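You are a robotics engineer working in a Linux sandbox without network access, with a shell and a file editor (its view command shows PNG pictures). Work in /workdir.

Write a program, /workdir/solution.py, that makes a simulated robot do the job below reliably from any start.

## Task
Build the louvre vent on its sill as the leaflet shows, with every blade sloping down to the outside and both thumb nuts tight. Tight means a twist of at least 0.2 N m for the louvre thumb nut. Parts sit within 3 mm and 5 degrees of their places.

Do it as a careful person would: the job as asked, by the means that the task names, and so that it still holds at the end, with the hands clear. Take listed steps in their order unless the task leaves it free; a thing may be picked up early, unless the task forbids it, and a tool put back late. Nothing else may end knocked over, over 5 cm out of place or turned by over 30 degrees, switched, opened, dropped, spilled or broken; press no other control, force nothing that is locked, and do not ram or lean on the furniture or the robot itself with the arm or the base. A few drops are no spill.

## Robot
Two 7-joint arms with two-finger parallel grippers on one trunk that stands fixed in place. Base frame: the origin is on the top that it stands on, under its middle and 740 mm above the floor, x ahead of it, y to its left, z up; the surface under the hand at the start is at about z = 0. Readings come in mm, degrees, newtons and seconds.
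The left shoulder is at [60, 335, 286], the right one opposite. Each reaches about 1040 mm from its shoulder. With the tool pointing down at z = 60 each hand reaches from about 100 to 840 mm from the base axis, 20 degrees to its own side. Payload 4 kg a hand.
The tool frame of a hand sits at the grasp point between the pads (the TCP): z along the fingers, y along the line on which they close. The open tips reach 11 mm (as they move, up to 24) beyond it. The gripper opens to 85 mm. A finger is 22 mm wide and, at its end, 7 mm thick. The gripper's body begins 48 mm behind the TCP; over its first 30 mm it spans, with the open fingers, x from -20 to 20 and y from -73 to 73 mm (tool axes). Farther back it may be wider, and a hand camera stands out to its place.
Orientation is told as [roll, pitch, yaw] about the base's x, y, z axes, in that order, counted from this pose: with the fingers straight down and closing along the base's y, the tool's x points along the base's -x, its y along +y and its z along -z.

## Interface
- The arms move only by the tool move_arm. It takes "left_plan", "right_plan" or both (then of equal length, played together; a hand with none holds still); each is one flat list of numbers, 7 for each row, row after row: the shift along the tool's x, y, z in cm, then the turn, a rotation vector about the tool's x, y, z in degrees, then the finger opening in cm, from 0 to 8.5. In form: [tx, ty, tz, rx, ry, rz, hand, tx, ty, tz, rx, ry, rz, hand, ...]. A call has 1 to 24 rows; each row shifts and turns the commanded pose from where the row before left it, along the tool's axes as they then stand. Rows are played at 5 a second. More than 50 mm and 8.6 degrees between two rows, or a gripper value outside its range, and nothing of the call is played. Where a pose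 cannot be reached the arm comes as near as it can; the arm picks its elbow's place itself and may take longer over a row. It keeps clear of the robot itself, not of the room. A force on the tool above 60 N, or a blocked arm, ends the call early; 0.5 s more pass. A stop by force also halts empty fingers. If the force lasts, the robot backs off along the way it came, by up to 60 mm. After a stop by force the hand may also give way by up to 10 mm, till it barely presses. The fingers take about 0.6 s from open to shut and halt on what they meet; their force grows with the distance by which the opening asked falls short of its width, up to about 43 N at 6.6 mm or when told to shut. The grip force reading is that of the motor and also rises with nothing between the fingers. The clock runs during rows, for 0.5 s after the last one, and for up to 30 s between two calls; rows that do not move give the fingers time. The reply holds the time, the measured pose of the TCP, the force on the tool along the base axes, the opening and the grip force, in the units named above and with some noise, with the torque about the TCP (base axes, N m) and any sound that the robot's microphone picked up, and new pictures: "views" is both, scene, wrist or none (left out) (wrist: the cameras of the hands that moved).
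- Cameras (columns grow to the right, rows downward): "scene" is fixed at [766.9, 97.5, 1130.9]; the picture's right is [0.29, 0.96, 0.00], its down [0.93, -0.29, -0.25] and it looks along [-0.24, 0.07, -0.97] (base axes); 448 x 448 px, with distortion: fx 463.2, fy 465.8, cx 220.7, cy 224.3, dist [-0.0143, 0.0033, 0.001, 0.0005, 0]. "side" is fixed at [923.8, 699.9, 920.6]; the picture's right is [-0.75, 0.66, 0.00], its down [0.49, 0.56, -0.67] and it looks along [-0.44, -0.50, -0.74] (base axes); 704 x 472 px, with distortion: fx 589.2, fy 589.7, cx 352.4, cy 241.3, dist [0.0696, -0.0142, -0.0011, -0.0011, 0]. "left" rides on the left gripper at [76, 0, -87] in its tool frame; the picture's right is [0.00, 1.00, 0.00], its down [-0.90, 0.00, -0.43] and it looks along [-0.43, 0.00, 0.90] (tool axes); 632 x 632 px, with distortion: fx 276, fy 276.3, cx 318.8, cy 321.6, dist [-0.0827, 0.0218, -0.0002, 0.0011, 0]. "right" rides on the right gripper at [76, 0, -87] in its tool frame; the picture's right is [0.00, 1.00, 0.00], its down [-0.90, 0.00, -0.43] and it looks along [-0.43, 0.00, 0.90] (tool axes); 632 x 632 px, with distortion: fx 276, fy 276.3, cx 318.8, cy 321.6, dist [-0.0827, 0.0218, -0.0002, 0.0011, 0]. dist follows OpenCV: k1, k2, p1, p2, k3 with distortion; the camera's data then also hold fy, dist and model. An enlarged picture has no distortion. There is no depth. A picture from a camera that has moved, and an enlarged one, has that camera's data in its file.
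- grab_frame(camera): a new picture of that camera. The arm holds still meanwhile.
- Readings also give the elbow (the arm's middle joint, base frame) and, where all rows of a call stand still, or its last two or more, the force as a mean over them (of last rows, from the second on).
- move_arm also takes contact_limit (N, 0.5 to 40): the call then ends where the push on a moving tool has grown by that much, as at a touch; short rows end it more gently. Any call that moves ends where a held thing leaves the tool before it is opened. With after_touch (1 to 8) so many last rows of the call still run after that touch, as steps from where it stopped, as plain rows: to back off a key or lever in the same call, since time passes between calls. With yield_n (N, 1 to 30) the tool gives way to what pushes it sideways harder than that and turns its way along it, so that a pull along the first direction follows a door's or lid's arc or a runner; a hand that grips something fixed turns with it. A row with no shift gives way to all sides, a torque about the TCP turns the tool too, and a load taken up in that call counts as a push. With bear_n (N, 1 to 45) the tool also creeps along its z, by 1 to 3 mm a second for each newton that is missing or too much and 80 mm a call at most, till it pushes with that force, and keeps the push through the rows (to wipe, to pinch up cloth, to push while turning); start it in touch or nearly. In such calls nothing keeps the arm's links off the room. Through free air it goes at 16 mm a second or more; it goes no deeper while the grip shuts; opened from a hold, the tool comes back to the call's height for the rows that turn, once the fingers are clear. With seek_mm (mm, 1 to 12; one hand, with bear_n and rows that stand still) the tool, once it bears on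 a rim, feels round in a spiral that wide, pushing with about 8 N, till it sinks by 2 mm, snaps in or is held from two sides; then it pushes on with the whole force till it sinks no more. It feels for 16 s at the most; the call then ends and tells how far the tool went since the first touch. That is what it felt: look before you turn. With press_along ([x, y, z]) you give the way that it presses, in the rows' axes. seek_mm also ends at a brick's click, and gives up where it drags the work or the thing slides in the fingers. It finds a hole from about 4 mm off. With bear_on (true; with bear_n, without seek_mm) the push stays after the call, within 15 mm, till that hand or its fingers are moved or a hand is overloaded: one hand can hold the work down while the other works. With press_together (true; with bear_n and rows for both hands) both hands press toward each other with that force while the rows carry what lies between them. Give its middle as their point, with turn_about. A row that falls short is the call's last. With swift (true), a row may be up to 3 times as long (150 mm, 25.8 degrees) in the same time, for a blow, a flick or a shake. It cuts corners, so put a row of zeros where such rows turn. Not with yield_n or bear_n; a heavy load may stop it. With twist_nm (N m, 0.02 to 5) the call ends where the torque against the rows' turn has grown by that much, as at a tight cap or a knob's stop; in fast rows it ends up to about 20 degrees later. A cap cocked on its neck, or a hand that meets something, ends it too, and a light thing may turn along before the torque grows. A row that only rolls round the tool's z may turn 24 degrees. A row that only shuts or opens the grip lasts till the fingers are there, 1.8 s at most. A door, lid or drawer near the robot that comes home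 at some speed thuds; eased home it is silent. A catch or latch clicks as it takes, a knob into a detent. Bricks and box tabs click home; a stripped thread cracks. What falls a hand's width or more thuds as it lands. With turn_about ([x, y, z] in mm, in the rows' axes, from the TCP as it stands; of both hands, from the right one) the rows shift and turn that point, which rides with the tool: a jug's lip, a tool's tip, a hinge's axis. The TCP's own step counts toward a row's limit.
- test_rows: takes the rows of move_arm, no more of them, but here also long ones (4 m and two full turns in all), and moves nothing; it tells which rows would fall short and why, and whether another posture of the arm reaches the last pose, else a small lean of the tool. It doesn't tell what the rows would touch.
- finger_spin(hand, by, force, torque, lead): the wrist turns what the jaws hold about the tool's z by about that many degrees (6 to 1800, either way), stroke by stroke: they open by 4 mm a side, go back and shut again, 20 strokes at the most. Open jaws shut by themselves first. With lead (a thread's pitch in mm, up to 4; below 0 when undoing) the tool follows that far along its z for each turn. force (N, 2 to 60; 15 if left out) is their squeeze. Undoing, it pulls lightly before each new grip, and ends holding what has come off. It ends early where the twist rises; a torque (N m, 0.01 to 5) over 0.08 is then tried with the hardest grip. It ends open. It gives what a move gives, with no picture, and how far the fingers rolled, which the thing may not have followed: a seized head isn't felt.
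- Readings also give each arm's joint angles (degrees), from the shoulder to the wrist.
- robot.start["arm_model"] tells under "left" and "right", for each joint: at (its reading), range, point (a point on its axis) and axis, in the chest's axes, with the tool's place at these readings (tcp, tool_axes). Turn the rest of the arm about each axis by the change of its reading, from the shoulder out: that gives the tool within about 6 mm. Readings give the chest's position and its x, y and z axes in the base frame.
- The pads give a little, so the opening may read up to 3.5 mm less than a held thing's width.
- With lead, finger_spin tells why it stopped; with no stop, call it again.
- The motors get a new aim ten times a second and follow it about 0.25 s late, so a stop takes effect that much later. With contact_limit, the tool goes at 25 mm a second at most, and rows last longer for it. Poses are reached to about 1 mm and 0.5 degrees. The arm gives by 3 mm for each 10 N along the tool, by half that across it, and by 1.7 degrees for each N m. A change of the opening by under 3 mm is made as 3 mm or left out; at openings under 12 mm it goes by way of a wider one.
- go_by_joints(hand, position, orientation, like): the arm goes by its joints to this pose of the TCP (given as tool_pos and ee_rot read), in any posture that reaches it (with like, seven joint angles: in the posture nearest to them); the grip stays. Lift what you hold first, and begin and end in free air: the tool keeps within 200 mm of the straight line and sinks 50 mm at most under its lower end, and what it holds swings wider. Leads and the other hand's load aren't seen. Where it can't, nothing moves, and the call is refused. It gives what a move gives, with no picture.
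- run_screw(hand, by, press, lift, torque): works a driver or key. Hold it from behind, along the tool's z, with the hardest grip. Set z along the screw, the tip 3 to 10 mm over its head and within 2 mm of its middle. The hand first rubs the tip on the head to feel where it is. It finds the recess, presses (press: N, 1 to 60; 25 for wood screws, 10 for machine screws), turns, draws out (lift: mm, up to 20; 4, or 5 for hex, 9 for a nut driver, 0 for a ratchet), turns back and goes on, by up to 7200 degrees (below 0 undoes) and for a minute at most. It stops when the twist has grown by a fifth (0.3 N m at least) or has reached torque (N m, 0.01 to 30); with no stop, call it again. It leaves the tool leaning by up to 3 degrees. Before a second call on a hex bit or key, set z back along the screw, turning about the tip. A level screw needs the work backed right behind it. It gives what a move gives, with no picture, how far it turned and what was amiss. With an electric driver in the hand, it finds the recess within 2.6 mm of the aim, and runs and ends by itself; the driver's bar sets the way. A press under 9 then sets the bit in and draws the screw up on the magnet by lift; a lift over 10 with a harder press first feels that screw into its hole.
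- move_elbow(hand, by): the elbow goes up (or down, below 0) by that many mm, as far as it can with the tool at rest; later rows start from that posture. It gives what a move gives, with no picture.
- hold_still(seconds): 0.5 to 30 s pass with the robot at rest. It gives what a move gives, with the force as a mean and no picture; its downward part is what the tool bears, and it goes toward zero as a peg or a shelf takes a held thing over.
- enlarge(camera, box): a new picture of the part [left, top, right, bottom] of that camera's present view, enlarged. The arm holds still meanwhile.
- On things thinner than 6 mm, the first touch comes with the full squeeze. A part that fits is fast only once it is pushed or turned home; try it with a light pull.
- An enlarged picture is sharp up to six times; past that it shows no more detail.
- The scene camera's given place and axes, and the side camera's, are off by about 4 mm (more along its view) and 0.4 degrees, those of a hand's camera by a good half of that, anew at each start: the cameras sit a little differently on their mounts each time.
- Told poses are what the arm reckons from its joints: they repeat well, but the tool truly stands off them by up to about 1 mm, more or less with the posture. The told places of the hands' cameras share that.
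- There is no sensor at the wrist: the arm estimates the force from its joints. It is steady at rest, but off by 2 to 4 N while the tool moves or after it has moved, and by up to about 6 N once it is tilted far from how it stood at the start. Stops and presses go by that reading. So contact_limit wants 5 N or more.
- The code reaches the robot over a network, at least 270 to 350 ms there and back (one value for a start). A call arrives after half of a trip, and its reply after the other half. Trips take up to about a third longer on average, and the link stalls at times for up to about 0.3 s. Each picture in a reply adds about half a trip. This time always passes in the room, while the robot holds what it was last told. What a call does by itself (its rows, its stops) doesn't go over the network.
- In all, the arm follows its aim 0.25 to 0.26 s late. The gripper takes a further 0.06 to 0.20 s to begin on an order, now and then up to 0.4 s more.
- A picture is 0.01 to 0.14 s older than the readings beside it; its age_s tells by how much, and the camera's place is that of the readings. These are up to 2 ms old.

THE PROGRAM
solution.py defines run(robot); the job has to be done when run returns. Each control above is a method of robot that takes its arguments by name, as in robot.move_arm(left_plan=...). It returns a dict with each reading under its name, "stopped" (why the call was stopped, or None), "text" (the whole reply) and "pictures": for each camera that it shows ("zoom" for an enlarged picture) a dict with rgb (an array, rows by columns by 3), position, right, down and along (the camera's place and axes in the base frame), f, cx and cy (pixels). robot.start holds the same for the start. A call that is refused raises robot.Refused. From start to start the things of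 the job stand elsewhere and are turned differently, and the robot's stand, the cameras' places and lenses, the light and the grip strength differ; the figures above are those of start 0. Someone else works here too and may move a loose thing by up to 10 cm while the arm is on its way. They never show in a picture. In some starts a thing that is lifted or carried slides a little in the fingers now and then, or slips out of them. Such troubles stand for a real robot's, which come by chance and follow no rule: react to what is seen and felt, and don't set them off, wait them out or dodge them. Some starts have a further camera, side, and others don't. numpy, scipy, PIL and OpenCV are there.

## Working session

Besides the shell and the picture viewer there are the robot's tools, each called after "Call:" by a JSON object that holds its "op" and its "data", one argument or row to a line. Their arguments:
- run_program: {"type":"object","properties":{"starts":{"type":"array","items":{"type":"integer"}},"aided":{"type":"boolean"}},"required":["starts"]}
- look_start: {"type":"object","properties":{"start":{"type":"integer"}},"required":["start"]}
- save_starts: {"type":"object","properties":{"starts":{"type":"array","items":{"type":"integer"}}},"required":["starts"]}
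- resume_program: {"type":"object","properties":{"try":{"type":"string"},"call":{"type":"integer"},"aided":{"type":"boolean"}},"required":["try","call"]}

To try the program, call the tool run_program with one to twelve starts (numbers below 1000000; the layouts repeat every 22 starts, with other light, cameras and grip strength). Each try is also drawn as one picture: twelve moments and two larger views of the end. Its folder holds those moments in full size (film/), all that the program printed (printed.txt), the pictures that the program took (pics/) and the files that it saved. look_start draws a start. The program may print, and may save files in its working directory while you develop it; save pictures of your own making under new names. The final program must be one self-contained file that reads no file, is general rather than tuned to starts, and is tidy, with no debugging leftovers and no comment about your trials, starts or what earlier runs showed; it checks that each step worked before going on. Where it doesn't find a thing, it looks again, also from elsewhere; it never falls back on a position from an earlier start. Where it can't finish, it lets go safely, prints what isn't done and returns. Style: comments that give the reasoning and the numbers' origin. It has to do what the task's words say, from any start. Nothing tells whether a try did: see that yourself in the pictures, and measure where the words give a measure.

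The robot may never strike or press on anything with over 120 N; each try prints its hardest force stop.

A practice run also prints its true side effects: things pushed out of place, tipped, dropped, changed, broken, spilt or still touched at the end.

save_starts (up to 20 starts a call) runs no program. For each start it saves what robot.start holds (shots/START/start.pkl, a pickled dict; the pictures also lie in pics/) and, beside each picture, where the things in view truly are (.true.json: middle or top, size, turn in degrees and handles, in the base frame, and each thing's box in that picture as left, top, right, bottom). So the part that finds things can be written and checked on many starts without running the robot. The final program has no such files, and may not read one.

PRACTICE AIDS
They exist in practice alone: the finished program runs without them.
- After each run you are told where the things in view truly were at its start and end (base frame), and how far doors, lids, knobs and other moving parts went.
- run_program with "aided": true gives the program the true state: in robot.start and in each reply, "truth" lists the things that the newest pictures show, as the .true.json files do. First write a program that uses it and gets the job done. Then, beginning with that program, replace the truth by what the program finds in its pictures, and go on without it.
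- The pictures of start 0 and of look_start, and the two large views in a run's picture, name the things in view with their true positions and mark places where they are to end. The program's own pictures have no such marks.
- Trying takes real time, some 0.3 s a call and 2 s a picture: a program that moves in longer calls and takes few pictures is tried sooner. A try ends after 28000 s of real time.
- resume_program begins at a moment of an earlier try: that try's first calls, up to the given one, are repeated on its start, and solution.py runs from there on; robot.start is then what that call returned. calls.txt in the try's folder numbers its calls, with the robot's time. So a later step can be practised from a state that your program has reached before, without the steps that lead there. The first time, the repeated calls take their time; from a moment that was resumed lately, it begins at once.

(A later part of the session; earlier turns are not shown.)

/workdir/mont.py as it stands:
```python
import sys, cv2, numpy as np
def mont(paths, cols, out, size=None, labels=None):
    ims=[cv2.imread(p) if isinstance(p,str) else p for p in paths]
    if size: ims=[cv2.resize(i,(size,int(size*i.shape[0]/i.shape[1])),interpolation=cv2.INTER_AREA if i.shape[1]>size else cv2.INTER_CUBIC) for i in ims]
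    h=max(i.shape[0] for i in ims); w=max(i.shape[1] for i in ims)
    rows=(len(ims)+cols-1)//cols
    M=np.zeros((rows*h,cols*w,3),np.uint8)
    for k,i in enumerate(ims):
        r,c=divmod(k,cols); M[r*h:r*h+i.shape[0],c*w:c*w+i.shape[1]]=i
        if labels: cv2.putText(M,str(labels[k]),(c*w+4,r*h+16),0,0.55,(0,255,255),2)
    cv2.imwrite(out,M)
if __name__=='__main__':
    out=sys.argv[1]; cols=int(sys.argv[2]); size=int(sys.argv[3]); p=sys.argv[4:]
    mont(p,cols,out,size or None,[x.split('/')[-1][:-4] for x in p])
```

View /workdir/v/sc0.png

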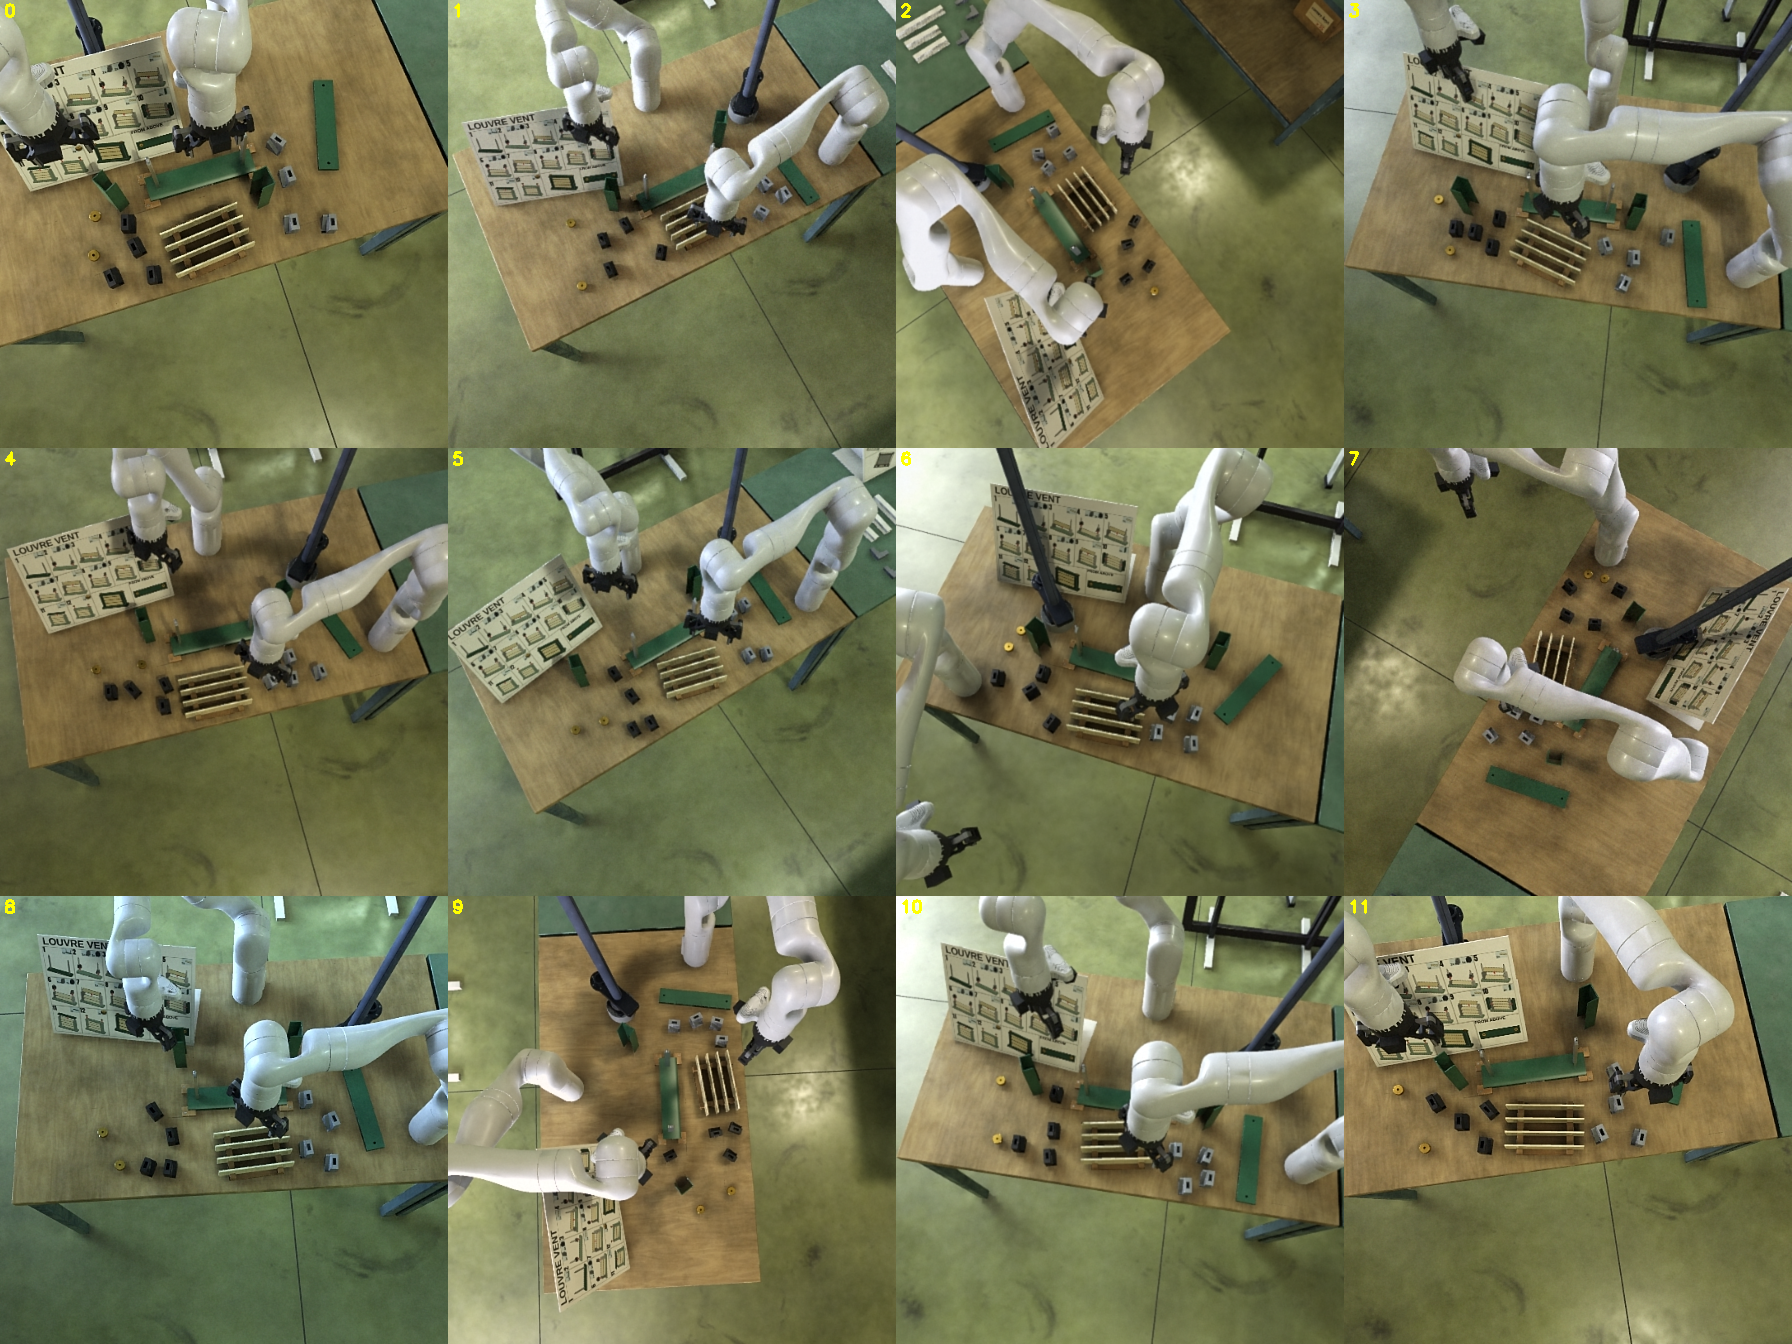

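View /workdir/v/sc1.png

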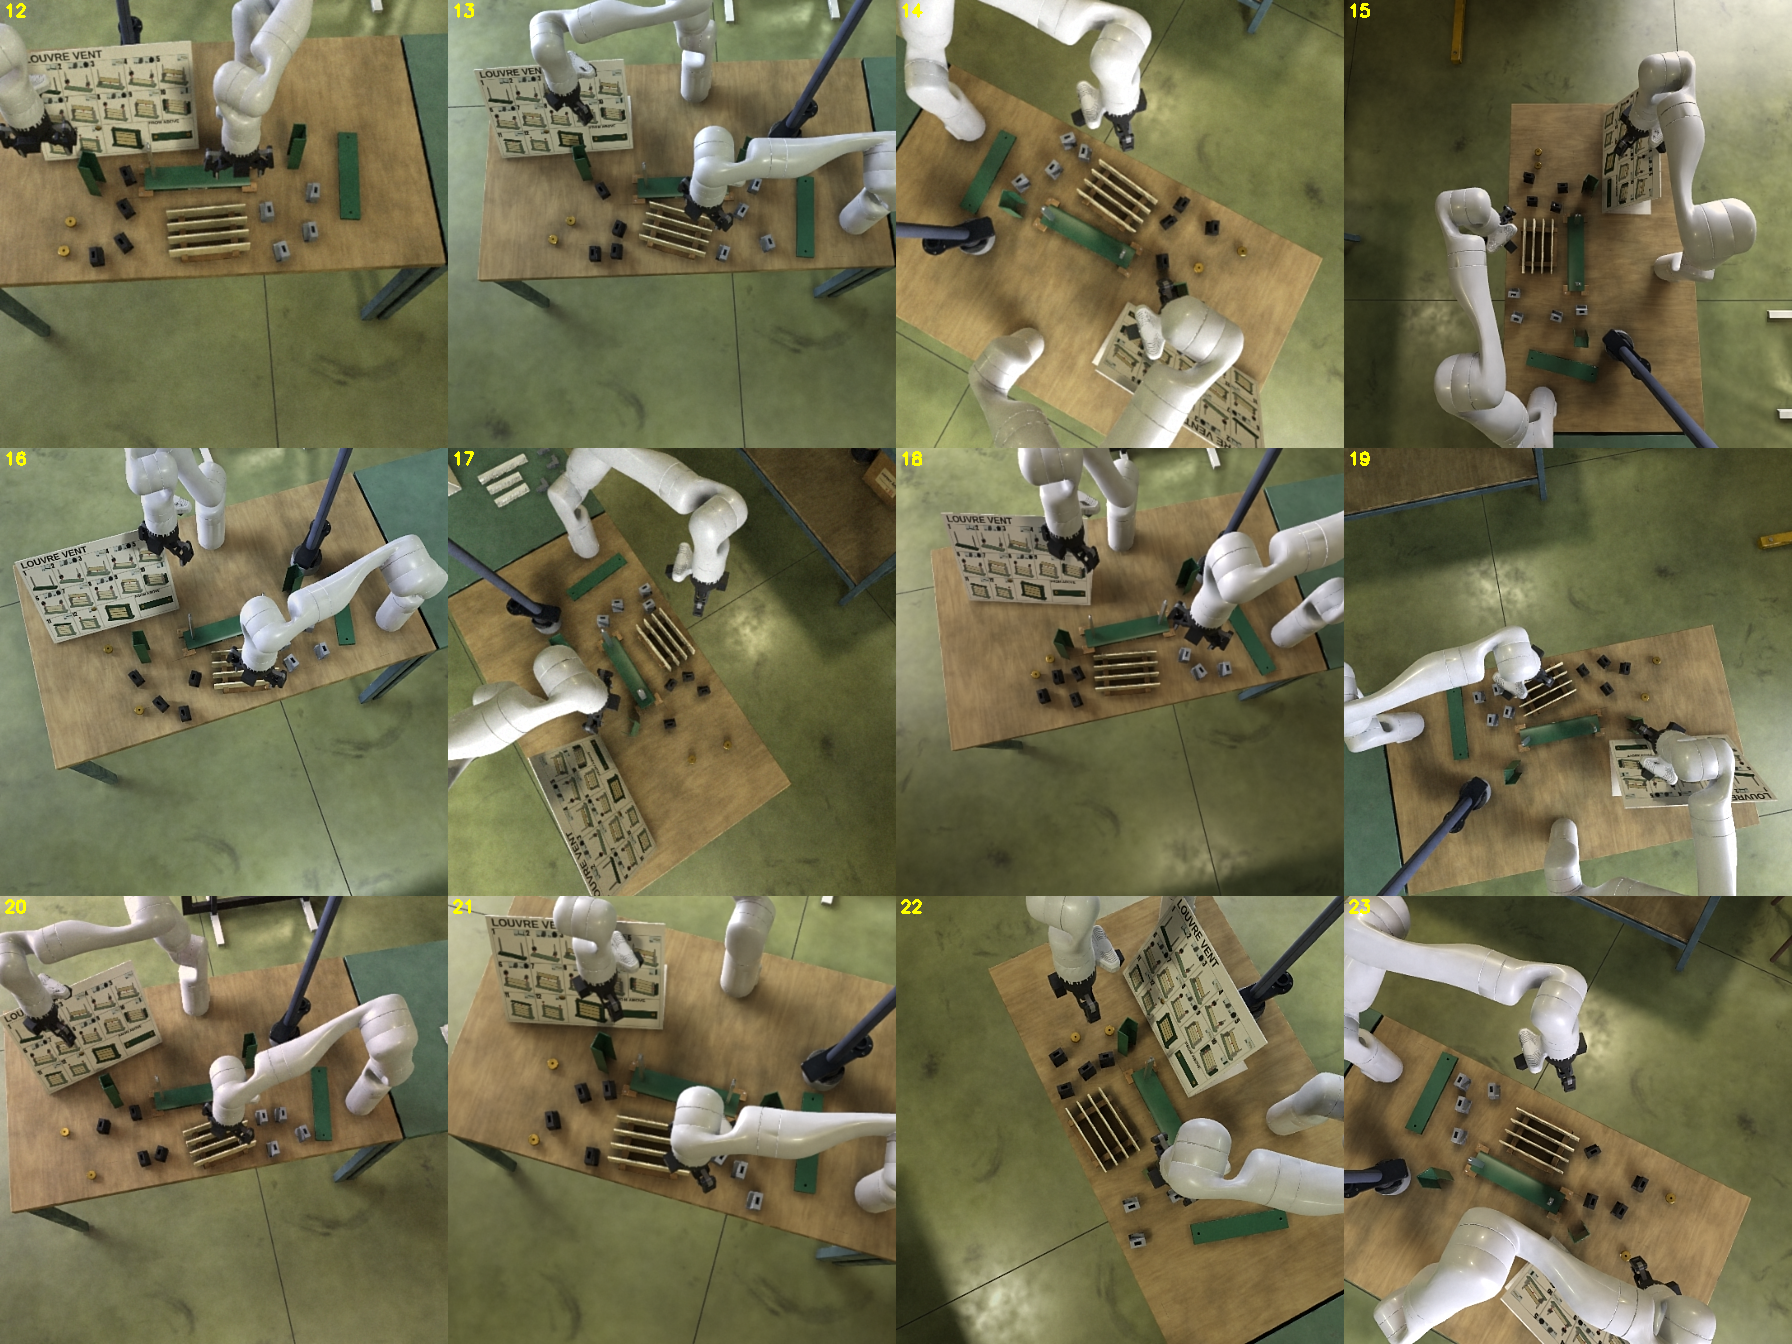

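```bash
cd /workdir; cat > lib0.py <<'EOF'
import numpy as np, cv2, pickle
from scipy.spatial.transform import Rotation as Rot
R0=np.diag([-1.,1,-1])
def rpy2R(r): return Rot.from_euler('xyz',r,degrees=True).as_matrix()@R0
def R2rpy(R): return Rot.from_matrix(R@R0).as_euler('xyz',degrees=True)
class Arm:
    def __init__(s,robot,h):
        s.r=robot; s.h=h; s.sync(robot.start); s.gap=8.5
    def sync(s,o):
        s.p=np.array(o[s.h+'_tool_pos'],float); s.R=rpy2R(o[s.h+'_ee_rot'])
    def rows(s,p,R,gap=None,step=45,astep=8):
        p=np.array(p,float)
        if gap is not None: s.gap=gap
        rv=Rot.from_matrix(s.R.T@R).as_rotvec()
        n=int(max(1,np.ceil(np.linalg.norm(p-s.p)/step),np.ceil(np.degrees(np.linalg.norm(rv))/astep)))
        d=(p-s.p)/n; out=[]; Rc=s.R
        for i in range(n):
            out.append(list(Rc.T@d/10)+list(np.degrees(rv)/n)+[s.gap]); Rc=Rc@Rot.from_rotvec(rv/n).as_matrix()
        s.p=p; s.R=R
        return out
    def go(s,p,R=None,gap=None,step=45,astep=8,**kw):
        if R is None: R=s.R
        if np.shape(R)==(3,): R=rpy2R(R)
        rows=s.rows(p,R,gap,step,astep)
        for i in range(0,len(rows),24):
            o=s.r.move_arm(**{s.h+'_plan':[float(x) for r in rows[i:i+24] for x in r]},**kw)
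            if o['stopped']: print('STOP',o['stopped']); s.sync(o); break
        print(s.h,'->',np.round(p,1),o[s.h+'_tool_pos'],o[s.h+'_ee_rot'],o[s.h+'_ft_force'],o[s.h+'_finger_gap'],o[s.h+'_joint angles'],o['time_s'])
        return o
EOF
cat lib0.py > solution.py; cat >> solution.py <<'EOF'
def run(robot):
    L=Arm(robot,'left'); Rr=Arm(robot,'right')
    print([m for m in dir(robot) if not m.startswith('_')])
    o=robot.enlarge(camera='right',box=[100,0,350,190]); print(o['text']); print({k:v for k,v in o['pictures']['zoom'].items() if k!='rgb'}, o['pictures']['zoom']['rgb'].shape)
    o=Rr.go([330,-40,400],[0,25,0],views='wrist'); print(o['text'])
    o=Rr.go([380,-20,330],[0,50,0],views='wrist')
    for b in ([0,100,320,420],[160,100,480,420],[312,100,632,420]):
        robot.enlarge(camera='right',box=b)
    o=Rr.go([400,-200,380],[0,0,0])
    o=L.go([380,130,260],[0,20,0],views='both')
    robot.enlarge(camera='left',box=[100,150,320,370])
    robot.enlarge(camera='left',box=[320,150,540,370])
EOF
```

```text
(no output)
```

Call:
{"op": "run_program", "data": {
  "starts": [0],
  "aided": true
}}

```text
start 0: the program ran to its end; ended at 11 s after 10 calls; force stops 0; side effects: none; picture: runs/003_start0/film.png
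truly, at the start (base frame, mm): blade holder middle [568.0, -8.0, 20.0], turned 81.0 degrees; blade holder middle [545.0, 348.0, 20.0], turned 82.0 degrees; louvre blade middle [577.0, 144.0, 31.0], turned 96.0 degrees; blade holder middle [546.0, -104.0, 20.0], turned 98.0 degrees; blade holder middle [572.0, 438.0, 20.0], turned 75.0 degrees; louvre blade middle [542.0, 140.0, 31.0], turned 96.0 degrees; blade holder middle [427.0, -37.0, 20.0], turned 76.0 degrees; blade holder middle [333.0, 381.0, 20.0], turned 125.0 degrees; louvre blade middle [508.0, 136.0, 31.0], turned 96.0 degrees; blade holder middle [490.0, -32.0, 20.0], turned 101.0 degrees; blade holder middle [425.0, 378.0, 20.0], turned 92.0 degrees; louvre blade middle [473.0, 132.0, 31.0], turned 96.0 degrees; louvre head middle [311.0, 529.0, 6.0], turned 163.0 degrees; jamb channel middle [358.0, -49.0, 80.0], turned 120.0 degrees; jamb channel middle [455.0, 296.0, 80.0], turned -81.0 degrees; louvre thumb nut middle [477.0, -140.0, 8.0], turned 72.0 degrees
truly, at the end (base frame, mm): blade holder middle [568.0, -8.0, 20.0], turned 81.0 degrees; blade holder middle [545.0, 348.0, 20.0], turned 82.0 degrees; louvre blade middle [577.0, 144.0, 31.0], turned 96.0 degrees; blade holder middle [546.0, -104.0, 20.0], turned 98.0 degrees; blade holder middle [572.0, 438.0, 20.0], turned 75.0 degrees; louvre blade middle [542.0, 140.0, 31.0], turned 96.0 degrees; blade holder middle [427.0, -37.0, 20.0], turned 76.0 degrees; blade holder middle [333.0, 381.0, 20.0], turned 125.0 degrees; louvre blade middle [508.0, 136.0, 31.0], turned 96.0 degrees; blade holder middle [490.0, -32.0, 20.0], turned 101.0 degrees; blade holder middle [425.0, 378.0, 20.0], turned 92.0 degrees; louvre blade middle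 [473.0, 132.0, 31.0], turned 96.0 degrees; louvre head middle [311.0, 529.0, 6.0], turned 163.0 degrees; jamb channel middle [358.0, -49.0, 80.0], turned 120.0 degrees; jamb channel middle [455.0, 296.0, 80.0], turned -81.0 degrees; louvre thumb nut middle [477.0, -140.0, 8.0], turned 72.0 degrees
['Refused', 'start']
2.33 times; it has an f, cx and cy of its own
{'position': array([293. , -75.9, 444.2]), 'right': array([ 1.6e-03,  1.0e+00, -7.0e-04]), 'down': array([ 0.902 , -0.0012,  0.4318]), 'along': array([ 0.4318, -0.0013, -0.902 ]), 'f': 644.1, 'cx': 554.4, 'cy': 815.9, 'age_s': 0.087} (632, 632, 3)
right -> [330 -40 400] [330.6, -40.2, 400.4] [-0.3, 24.7, -0.2] [-1.2, -0.3, -0.2] 85.2 [26.7, 26.4, -16.7, 61.4, -9.7, 111.4, 134.8] 2.0
time_s: 2.0
left_tool_pos: [417.5, 191.8, 324.3]
left_ee_rot: [0.0, -0.1, 0.0]
left_ft_force: [0.0, 0.0, 0.1]
left_moment: [0.01, 0.01, -0.01]
left_finger_gap: 85.2
left_grip_force: 0.0
left_joint angles: [0.6, 12.0, -25.4, 91.1, 5.3, 78.0, 153.4]
left_elbow: [145.0, 335.1, 698.2]
right_tool_pos: [330.6, -40.2, 400.4]
right_ee_rot: [-0.3, 24.7, -0.2]
right_ft_force: [-1.2, -0.3, -0.2]
right_moment: [0.11, -0.25, -0.11]
right_finger_gap: 85.2
right_grip_force: 0.0
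right_joint angles: [26.7, 26.4, -16.7, 61.4, -9.7, 111.4, 134.8]
right_elbow: [228.0, -252.0, 663.1]
right joints allow a turn about the tool's z of: [330.0, -80.0]
chest position: [-0.2, 0.1, 285.7]
chest axes: [[1.0, 0.0, 0.0], [0.0, 1.0, 0.0], [0.0, 0.0, 1.0]]
right -> [380 -20 330] [363.3, -27.2, 354.8] [0.3, 41.1, -0.3] [1.4, -3.1, 0.4] 85.2 [13.3, 47.6, -47.2, 51.0, -1.0, 117.4, 122.6] 4.2
right -> [ 400 -200  380] [374.4, -208.4, 406.1] [0.1, -8.9, -0.5] [-0.3, 0.2, -2.2] 85.2 [-26.5, -2.7, -47.1, 90.7, 1.1, 82.8, 158.8] 8.0
left -> [380 130 260] [379.7, 129.6, 259.3] [0.0, 20.2, 0.1] [-0.3, 0.8, 1.5] 85.2 [7.5, 27.9, -27.1, 85.9, 1.2, 85.9, 145.9] 9.4
```

```bash
cd /workdir; ls -R runs/003_start0; cat runs/003_start0/calls.txt; cat runs/003_start0/pics/001*.json; ls runs
```

```text
runs/003_start0:
calls.txt
film
film.png
pics
printed.txt
solution.py

runs/003_start0/film:
00_0s.png
01_0s.png
02_5s.png
03_5s.png
04_5s.png
05_5s.png
06_9s.png
07_9s.png
08_9s.png
09_9s.png
10_11s.png
11_11s.png

runs/003_start0/pics:
000_left.json
000_left.png
000_right.json
000_right.png
000_scene.json
000_scene.png
000_side.json
000_side.png
001_zoom.json
001_zoom.png
002_right.json
002_right.png
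003_right.json
003_right.png
004_zoom.json
004_zoom.png
005_zoom.json
005_zoom.png
007_zoom.json
007_zoom.png
009_left.json
009_left.png
009_scene.json
009_scene.png
010_zoom.json
010_zoom.png
011_zoom.json
011_zoom.png
1 0.2 s enlarge
2 2.0 s move_arm
3 4.2 s move_arm
4 4.6 s enlarge
5 5.1 s enlarge
6 5.5 s enlarge
7 8.0 s move_arm
8 9.4 s move_arm
9 10.1 s enlarge
10 10.6 s enlarge
{"position": [293.0, -75.9, 444.2], "right": [0.0016, 1.0, -0.0007], "down": [0.902, -0.0012, 0.4318], "along": [0.4318, -0.0013, -0.902], "f": 644.1, "cx": 554.4, "cy": 815.9, "age_s": 0.087}003_start0
```

View /workdir/runs/003_start0/film.png

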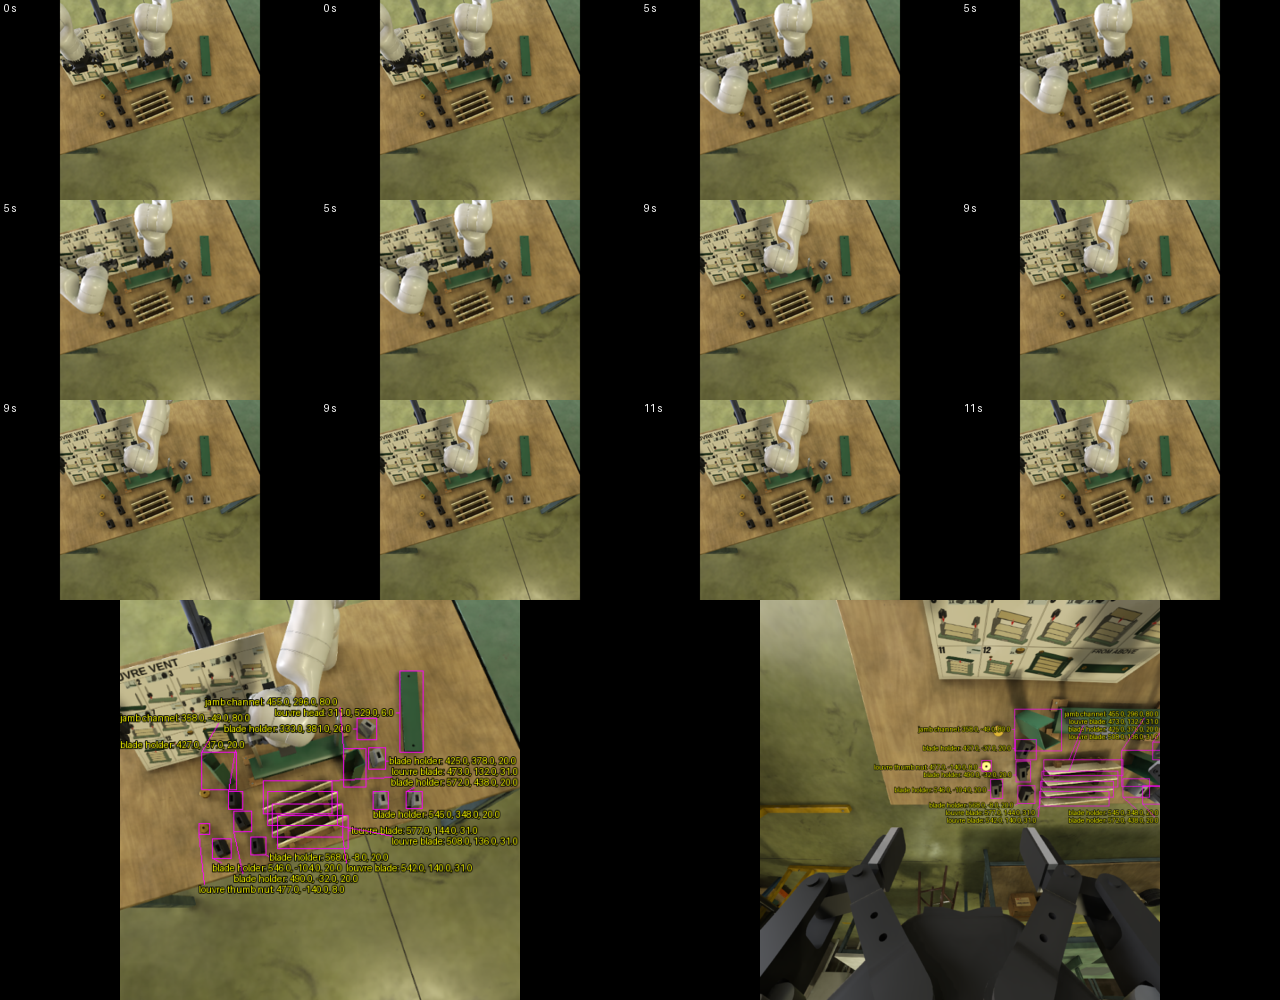

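```bash
cd /workdir; python3 mont.py v/a.png 3 0 runs/003_start0/pics/{003_right,004_zoom,005_zoom,009_left,010_zoom,011_zoom}.png
```

```text
(no output)
```

View /workdir/v/a.png

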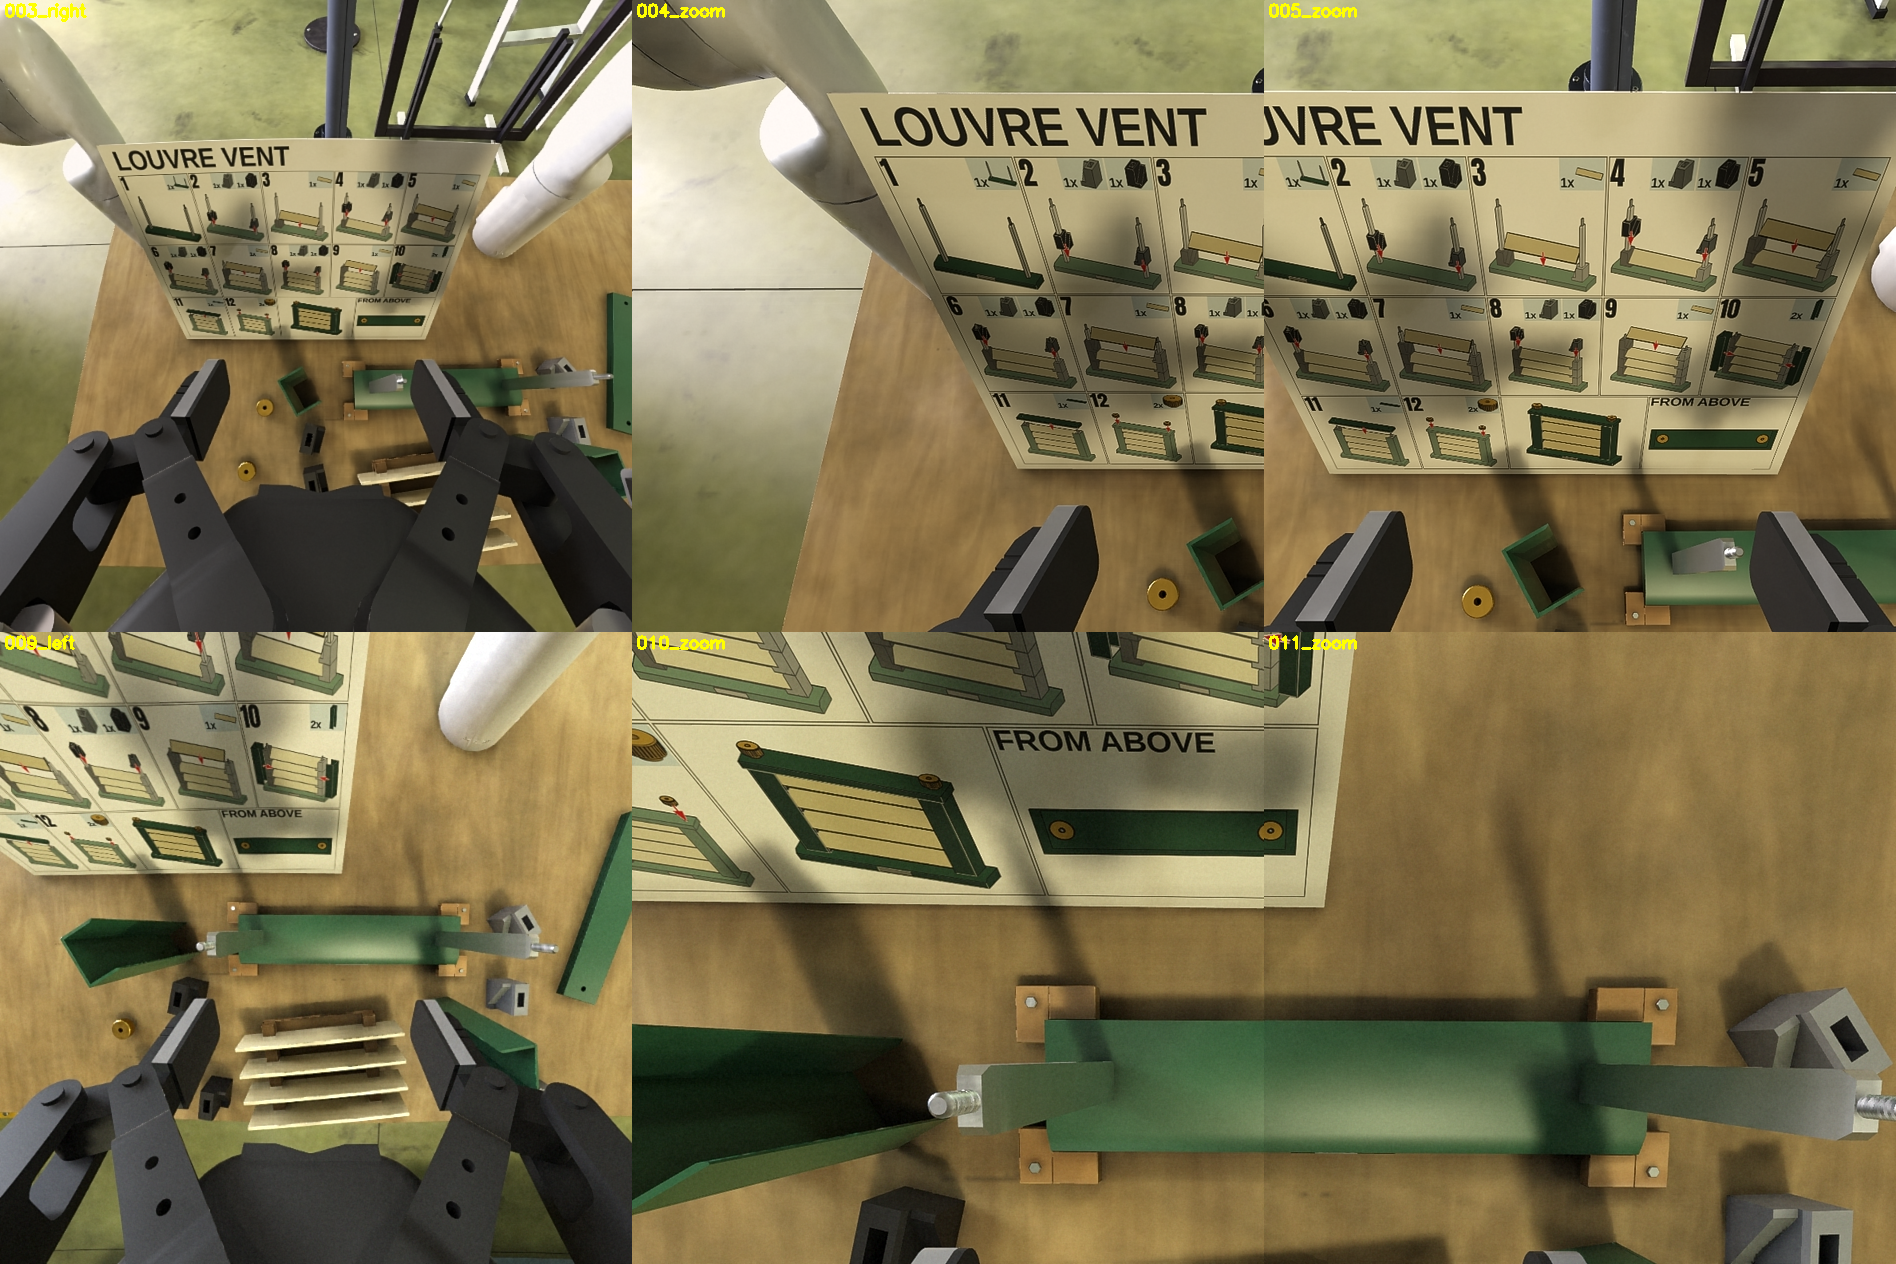

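```bash
cd /workdir; sed -i "s/if o\['stopped'\]: print('STOP',o\['stopped'\]); s.sync(o); break/if o['stopped']: print('STOP',o['stopped']); s.sync(o); break\n        if np.linalg.norm(s.p-o[s.h+'_tool_pos'])>6: print('SHORT',o['text'].split('chest axes')[-1]); s.sync(o)/" lib0.py
cat >> lib0.py <<'EOF'
def proj(c,P):
    P=np.asarray(P,float)-c['position']
    x=P@c['right']; y=P@c['down']; z=P@c['along']; x=x/z;y=y/z
    if 'dist' in c:
        k1,k2,p1,p2,k3=c['dist']; r=x*x+y*y; g=1+k1*r+k2*r*r+k3*r**3
        x,y=x*g+2*p1*x*y+p2*(r+2*x*x), y*g+p1*(r+2*y*y)+2*p2*x*y
    return np.stack([c['cx']+c['f']*x,c['cy']+c.get('fy',c['f'])*y],-1)
def zoom(robot,cam,c,P,half):
    u,v=proj(c,P); H,W=c['rgb'].shape[:2]
    u=np.clip(u,half,W-half); v=np.clip(v,half,H-half)
    return robot.enlarge(camera=cam,box=[int(u-half),int(v-half),int(u+half),int(v+half)])
EOF
cat lib0.py > solution.py; cat >> solution.py <<'EOF'
def run(robot):
    L=Arm(robot,'left'); Rr=Arm(robot,'right')
    c=robot.start['pictures']['side']
    zoom(robot,'side',c,[370,135,10],40)
    zoom(robot,'side',c,[545,348,20],40)
    zoom(robot,'side',c,[520,-40,20],40)
    zoom(robot,'side',c,[520,140,20],70)
    o=Rr.go([363,-27,354],[0,40,0],views='wrist')
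    for b in ([110,165,215,270],[205,165,310,270],[300,165,405,270],[390,165,495,270],[360,215,465,320],[170,250,275,355],[265,250,370,355]):
        robot.enlarge(camera='right',box=b)
EOF
```

```text
(no output)
```

Call:
{"op": "run_program", "data": {
  "starts": [0]
}}

```text
start 0: the program ran to its end; ended at 7 s after 12 calls; force stops 0; side effects: none; picture: runs/004_start0/film.png
truly, at the start (base frame, mm): blade holder middle [568.0, -8.0, 20.0], turned 81.0 degrees; blade holder middle [545.0, 348.0, 20.0], turned 82.0 degrees; louvre blade middle [577.0, 144.0, 31.0], turned 96.0 degrees; blade holder middle [546.0, -104.0, 20.0], turned 98.0 degrees; blade holder middle [572.0, 438.0, 20.0], turned 75.0 degrees; louvre blade middle [542.0, 140.0, 31.0], turned 96.0 degrees; blade holder middle [427.0, -37.0, 20.0], turned 76.0 degrees; blade holder middle [333.0, 381.0, 20.0], turned 125.0 degrees; louvre blade middle [508.0, 136.0, 31.0], turned 96.0 degrees; blade holder middle [490.0, -32.0, 20.0], turned 101.0 degrees; blade holder middle [425.0, 378.0, 20.0], turned 92.0 degrees; louvre blade middle [473.0, 132.0, 31.0], turned 96.0 degrees; louvre head middle [311.0, 529.0, 6.0], turned 163.0 degrees; jamb channel middle [358.0, -49.0, 80.0], turned 120.0 degrees; jamb channel middle [455.0, 296.0, 80.0], turned -81.0 degrees; louvre thumb nut middle [477.0, -140.0, 8.0], turned 72.0 degrees
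truly, at the end (base frame, mm): blade holder middle [568.0, -8.0, 20.0], turned 81.0 degrees; blade holder middle [545.0, 348.0, 20.0], turned 82.0 degrees; louvre blade middle [577.0, 144.0, 31.0], turned 96.0 degrees; blade holder middle [546.0, -104.0, 20.0], turned 98.0 degrees; blade holder middle [572.0, 438.0, 20.0], turned 75.0 degrees; louvre blade middle [542.0, 140.0, 31.0], turned 96.0 degrees; blade holder middle [427.0, -37.0, 20.0], turned 76.0 degrees; blade holder middle [333.0, 381.0, 20.0], turned 125.0 degrees; louvre blade middle [508.0, 136.0, 31.0], turned 96.0 degrees; blade holder middle [490.0, -32.0, 20.0], turned 101.0 degrees; blade holder middle [425.0, 378.0, 20.0], turned 92.0 degrees; louvre blade middle [473.0, 132.0, 31.0], turned 96.0 degrees; louvre head middle [311.0, 529.0, 6.0], turned 163.0 degrees; jamb channel middle [358.0, -49.0, 80.0], turned 120.0 degrees; jamb channel middle [455.0, 296.0, 80.0], turned -81.0 degrees; louvre thumb nut middle [477.0, -140.0, 8.0], turned 72.0 degrees
right -> [363 -27 354] [363.2, -26.6, 354.5] [0.1, 39.8, 0.2] [1.1, -2.2, 0.5] 85.2 [18.3, 43.7, -32.2, 51.6, -7.9, 117.5, 129.9] 3.8
```

```bash
cd /workdir; ls runs/004_start0/pics/*.png; python3 mont.py v/a.png 2 0 $(ls runs/004_start0/pics/*zoom.png | head -4);  python3 mont.py v/b.png 3 0 $(ls runs/004_start0/pics/*zoom.png | tail -7 | head -6)
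```

```text
runs/004_start0/pics/000_left.png
runs/004_start0/pics/000_right.png
runs/004_start0/pics/000_scene.png
runs/004_start0/pics/000_side.png
runs/004_start0/pics/001_zoom.png
runs/004_start0/pics/002_zoom.png
runs/004_start0/pics/003_zoom.png
runs/004_start0/pics/004_zoom.png
runs/004_start0/pics/005_right.png
runs/004_start0/pics/006_zoom.png
runs/004_start0/pics/007_zoom.png
runs/004_start0/pics/008_zoom.png
runs/004_start0/pics/010_zoom.png
runs/004_start0/pics/011_zoom.png
runs/004_start0/pics/012_zoom.png
runs/004_start0/pics/013_zoom.png
```

View /workdir/v/a.png

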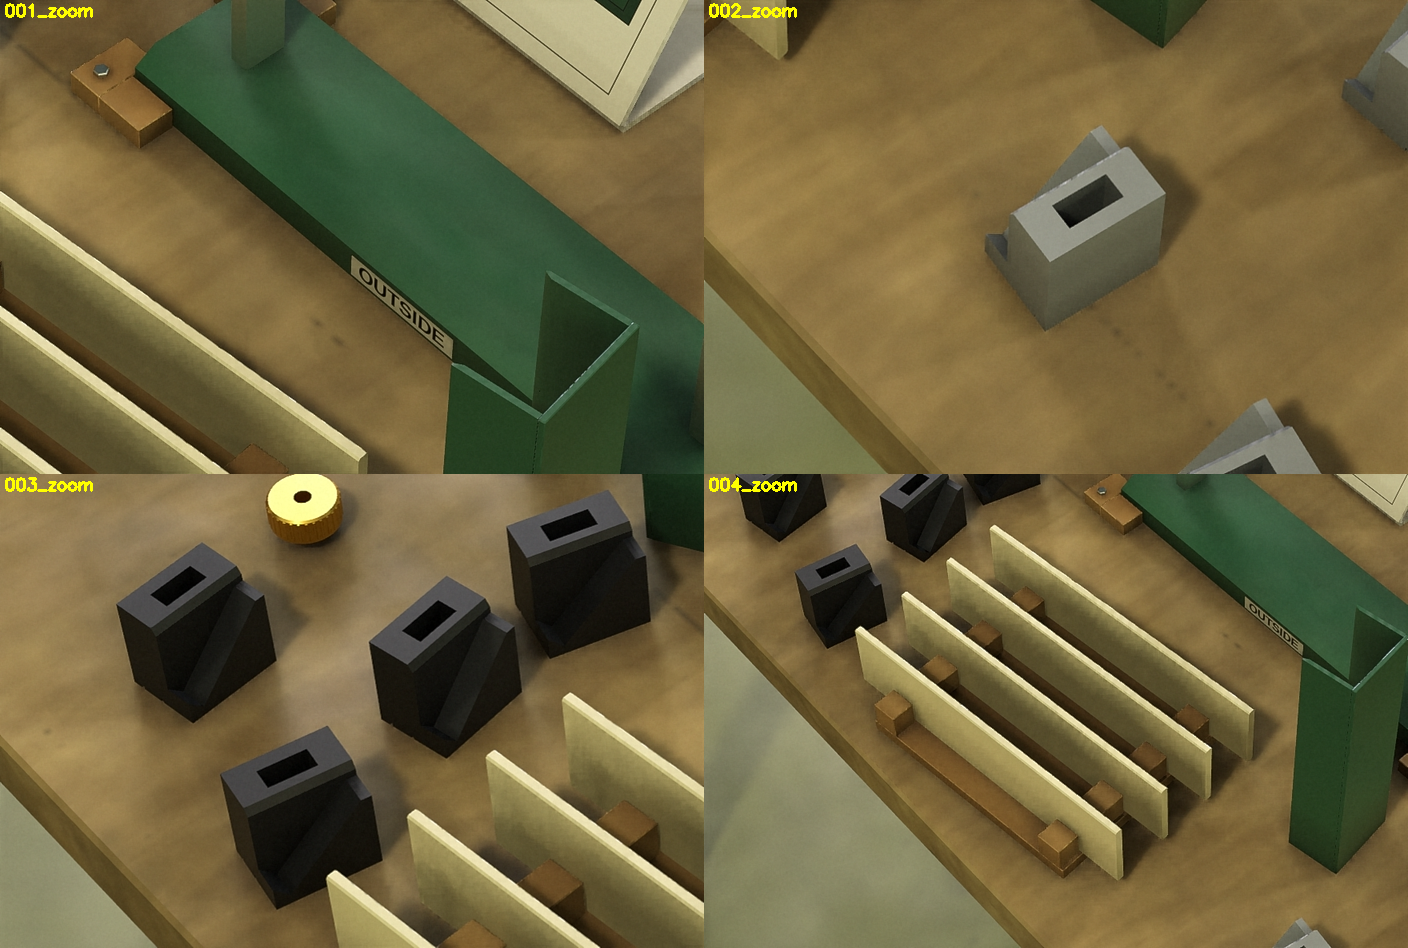

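View /workdir/v/b.png

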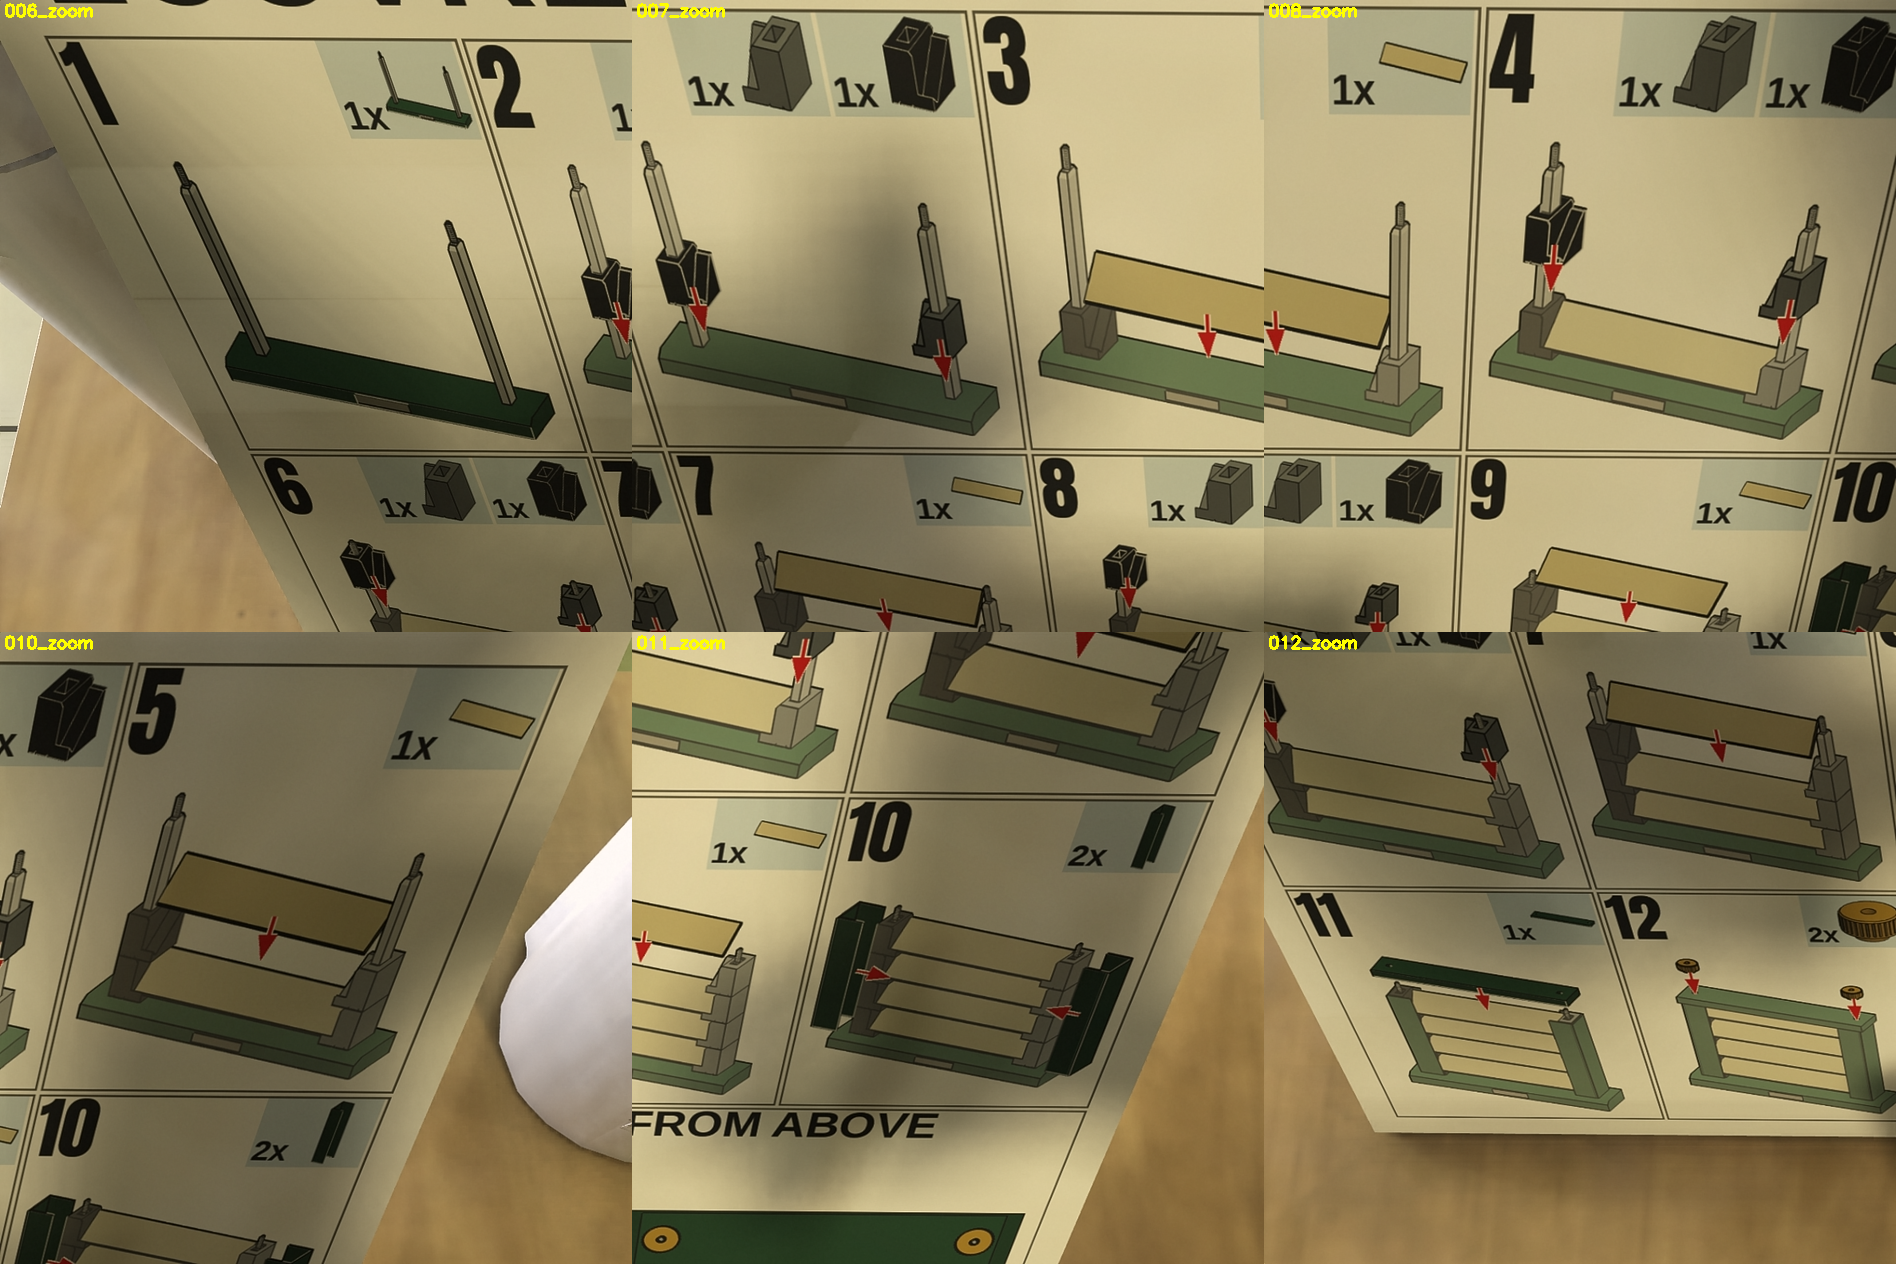

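```bash
cd /workdir; cat >> lib0.py <<'EOF'
CAMP=np.array([76,0,-87.]); CAMA=np.array([-0.43,0,0.9]); CAMA/=np.linalg.norm(CAMA)
def lookpose(P,dist,rpy,ang=12):
    R=rpy2R(rpy); a=np.radians(ang)
    d=np.array([-np.sin(a),0,np.cos(a)])
    return np.array(P,float)-R@(CAMP+dist*d),R
EOF
cat lib0.py > solution.py; cat >> solution.py <<'EOF'
def run(robot):
    L=Arm(robot,'left'); Rr=Arm(robot,'right')
    Rr.go([370,-280,380],[0,0,0])
    P=[572,438,20]
    L.go([520,400,300])
    for rpy in ([0,0,0],[0,-30,0],[0,-35,60],[0,-35,90],[0,-35,130]):
        p,R=lookpose(P,230,rpy)
        o=L.go(p,R,views='wrist')
        zoom(robot,'left',o['pictures']['left'],P,53)
    L.go([520,400,330],[0,0,0])
    P=[370,240,170]
    for rpy in ([0,0,0],[0,-35,0],[0,-45,-60],[0,-45,-90]):
        p,R=lookpose(P,230,rpy)
        o=L.go(p,R,views='wrist')
        zoom(robot,'left',o['pictures']['left'],P,53)
EOF
```

```text
(no output)
```

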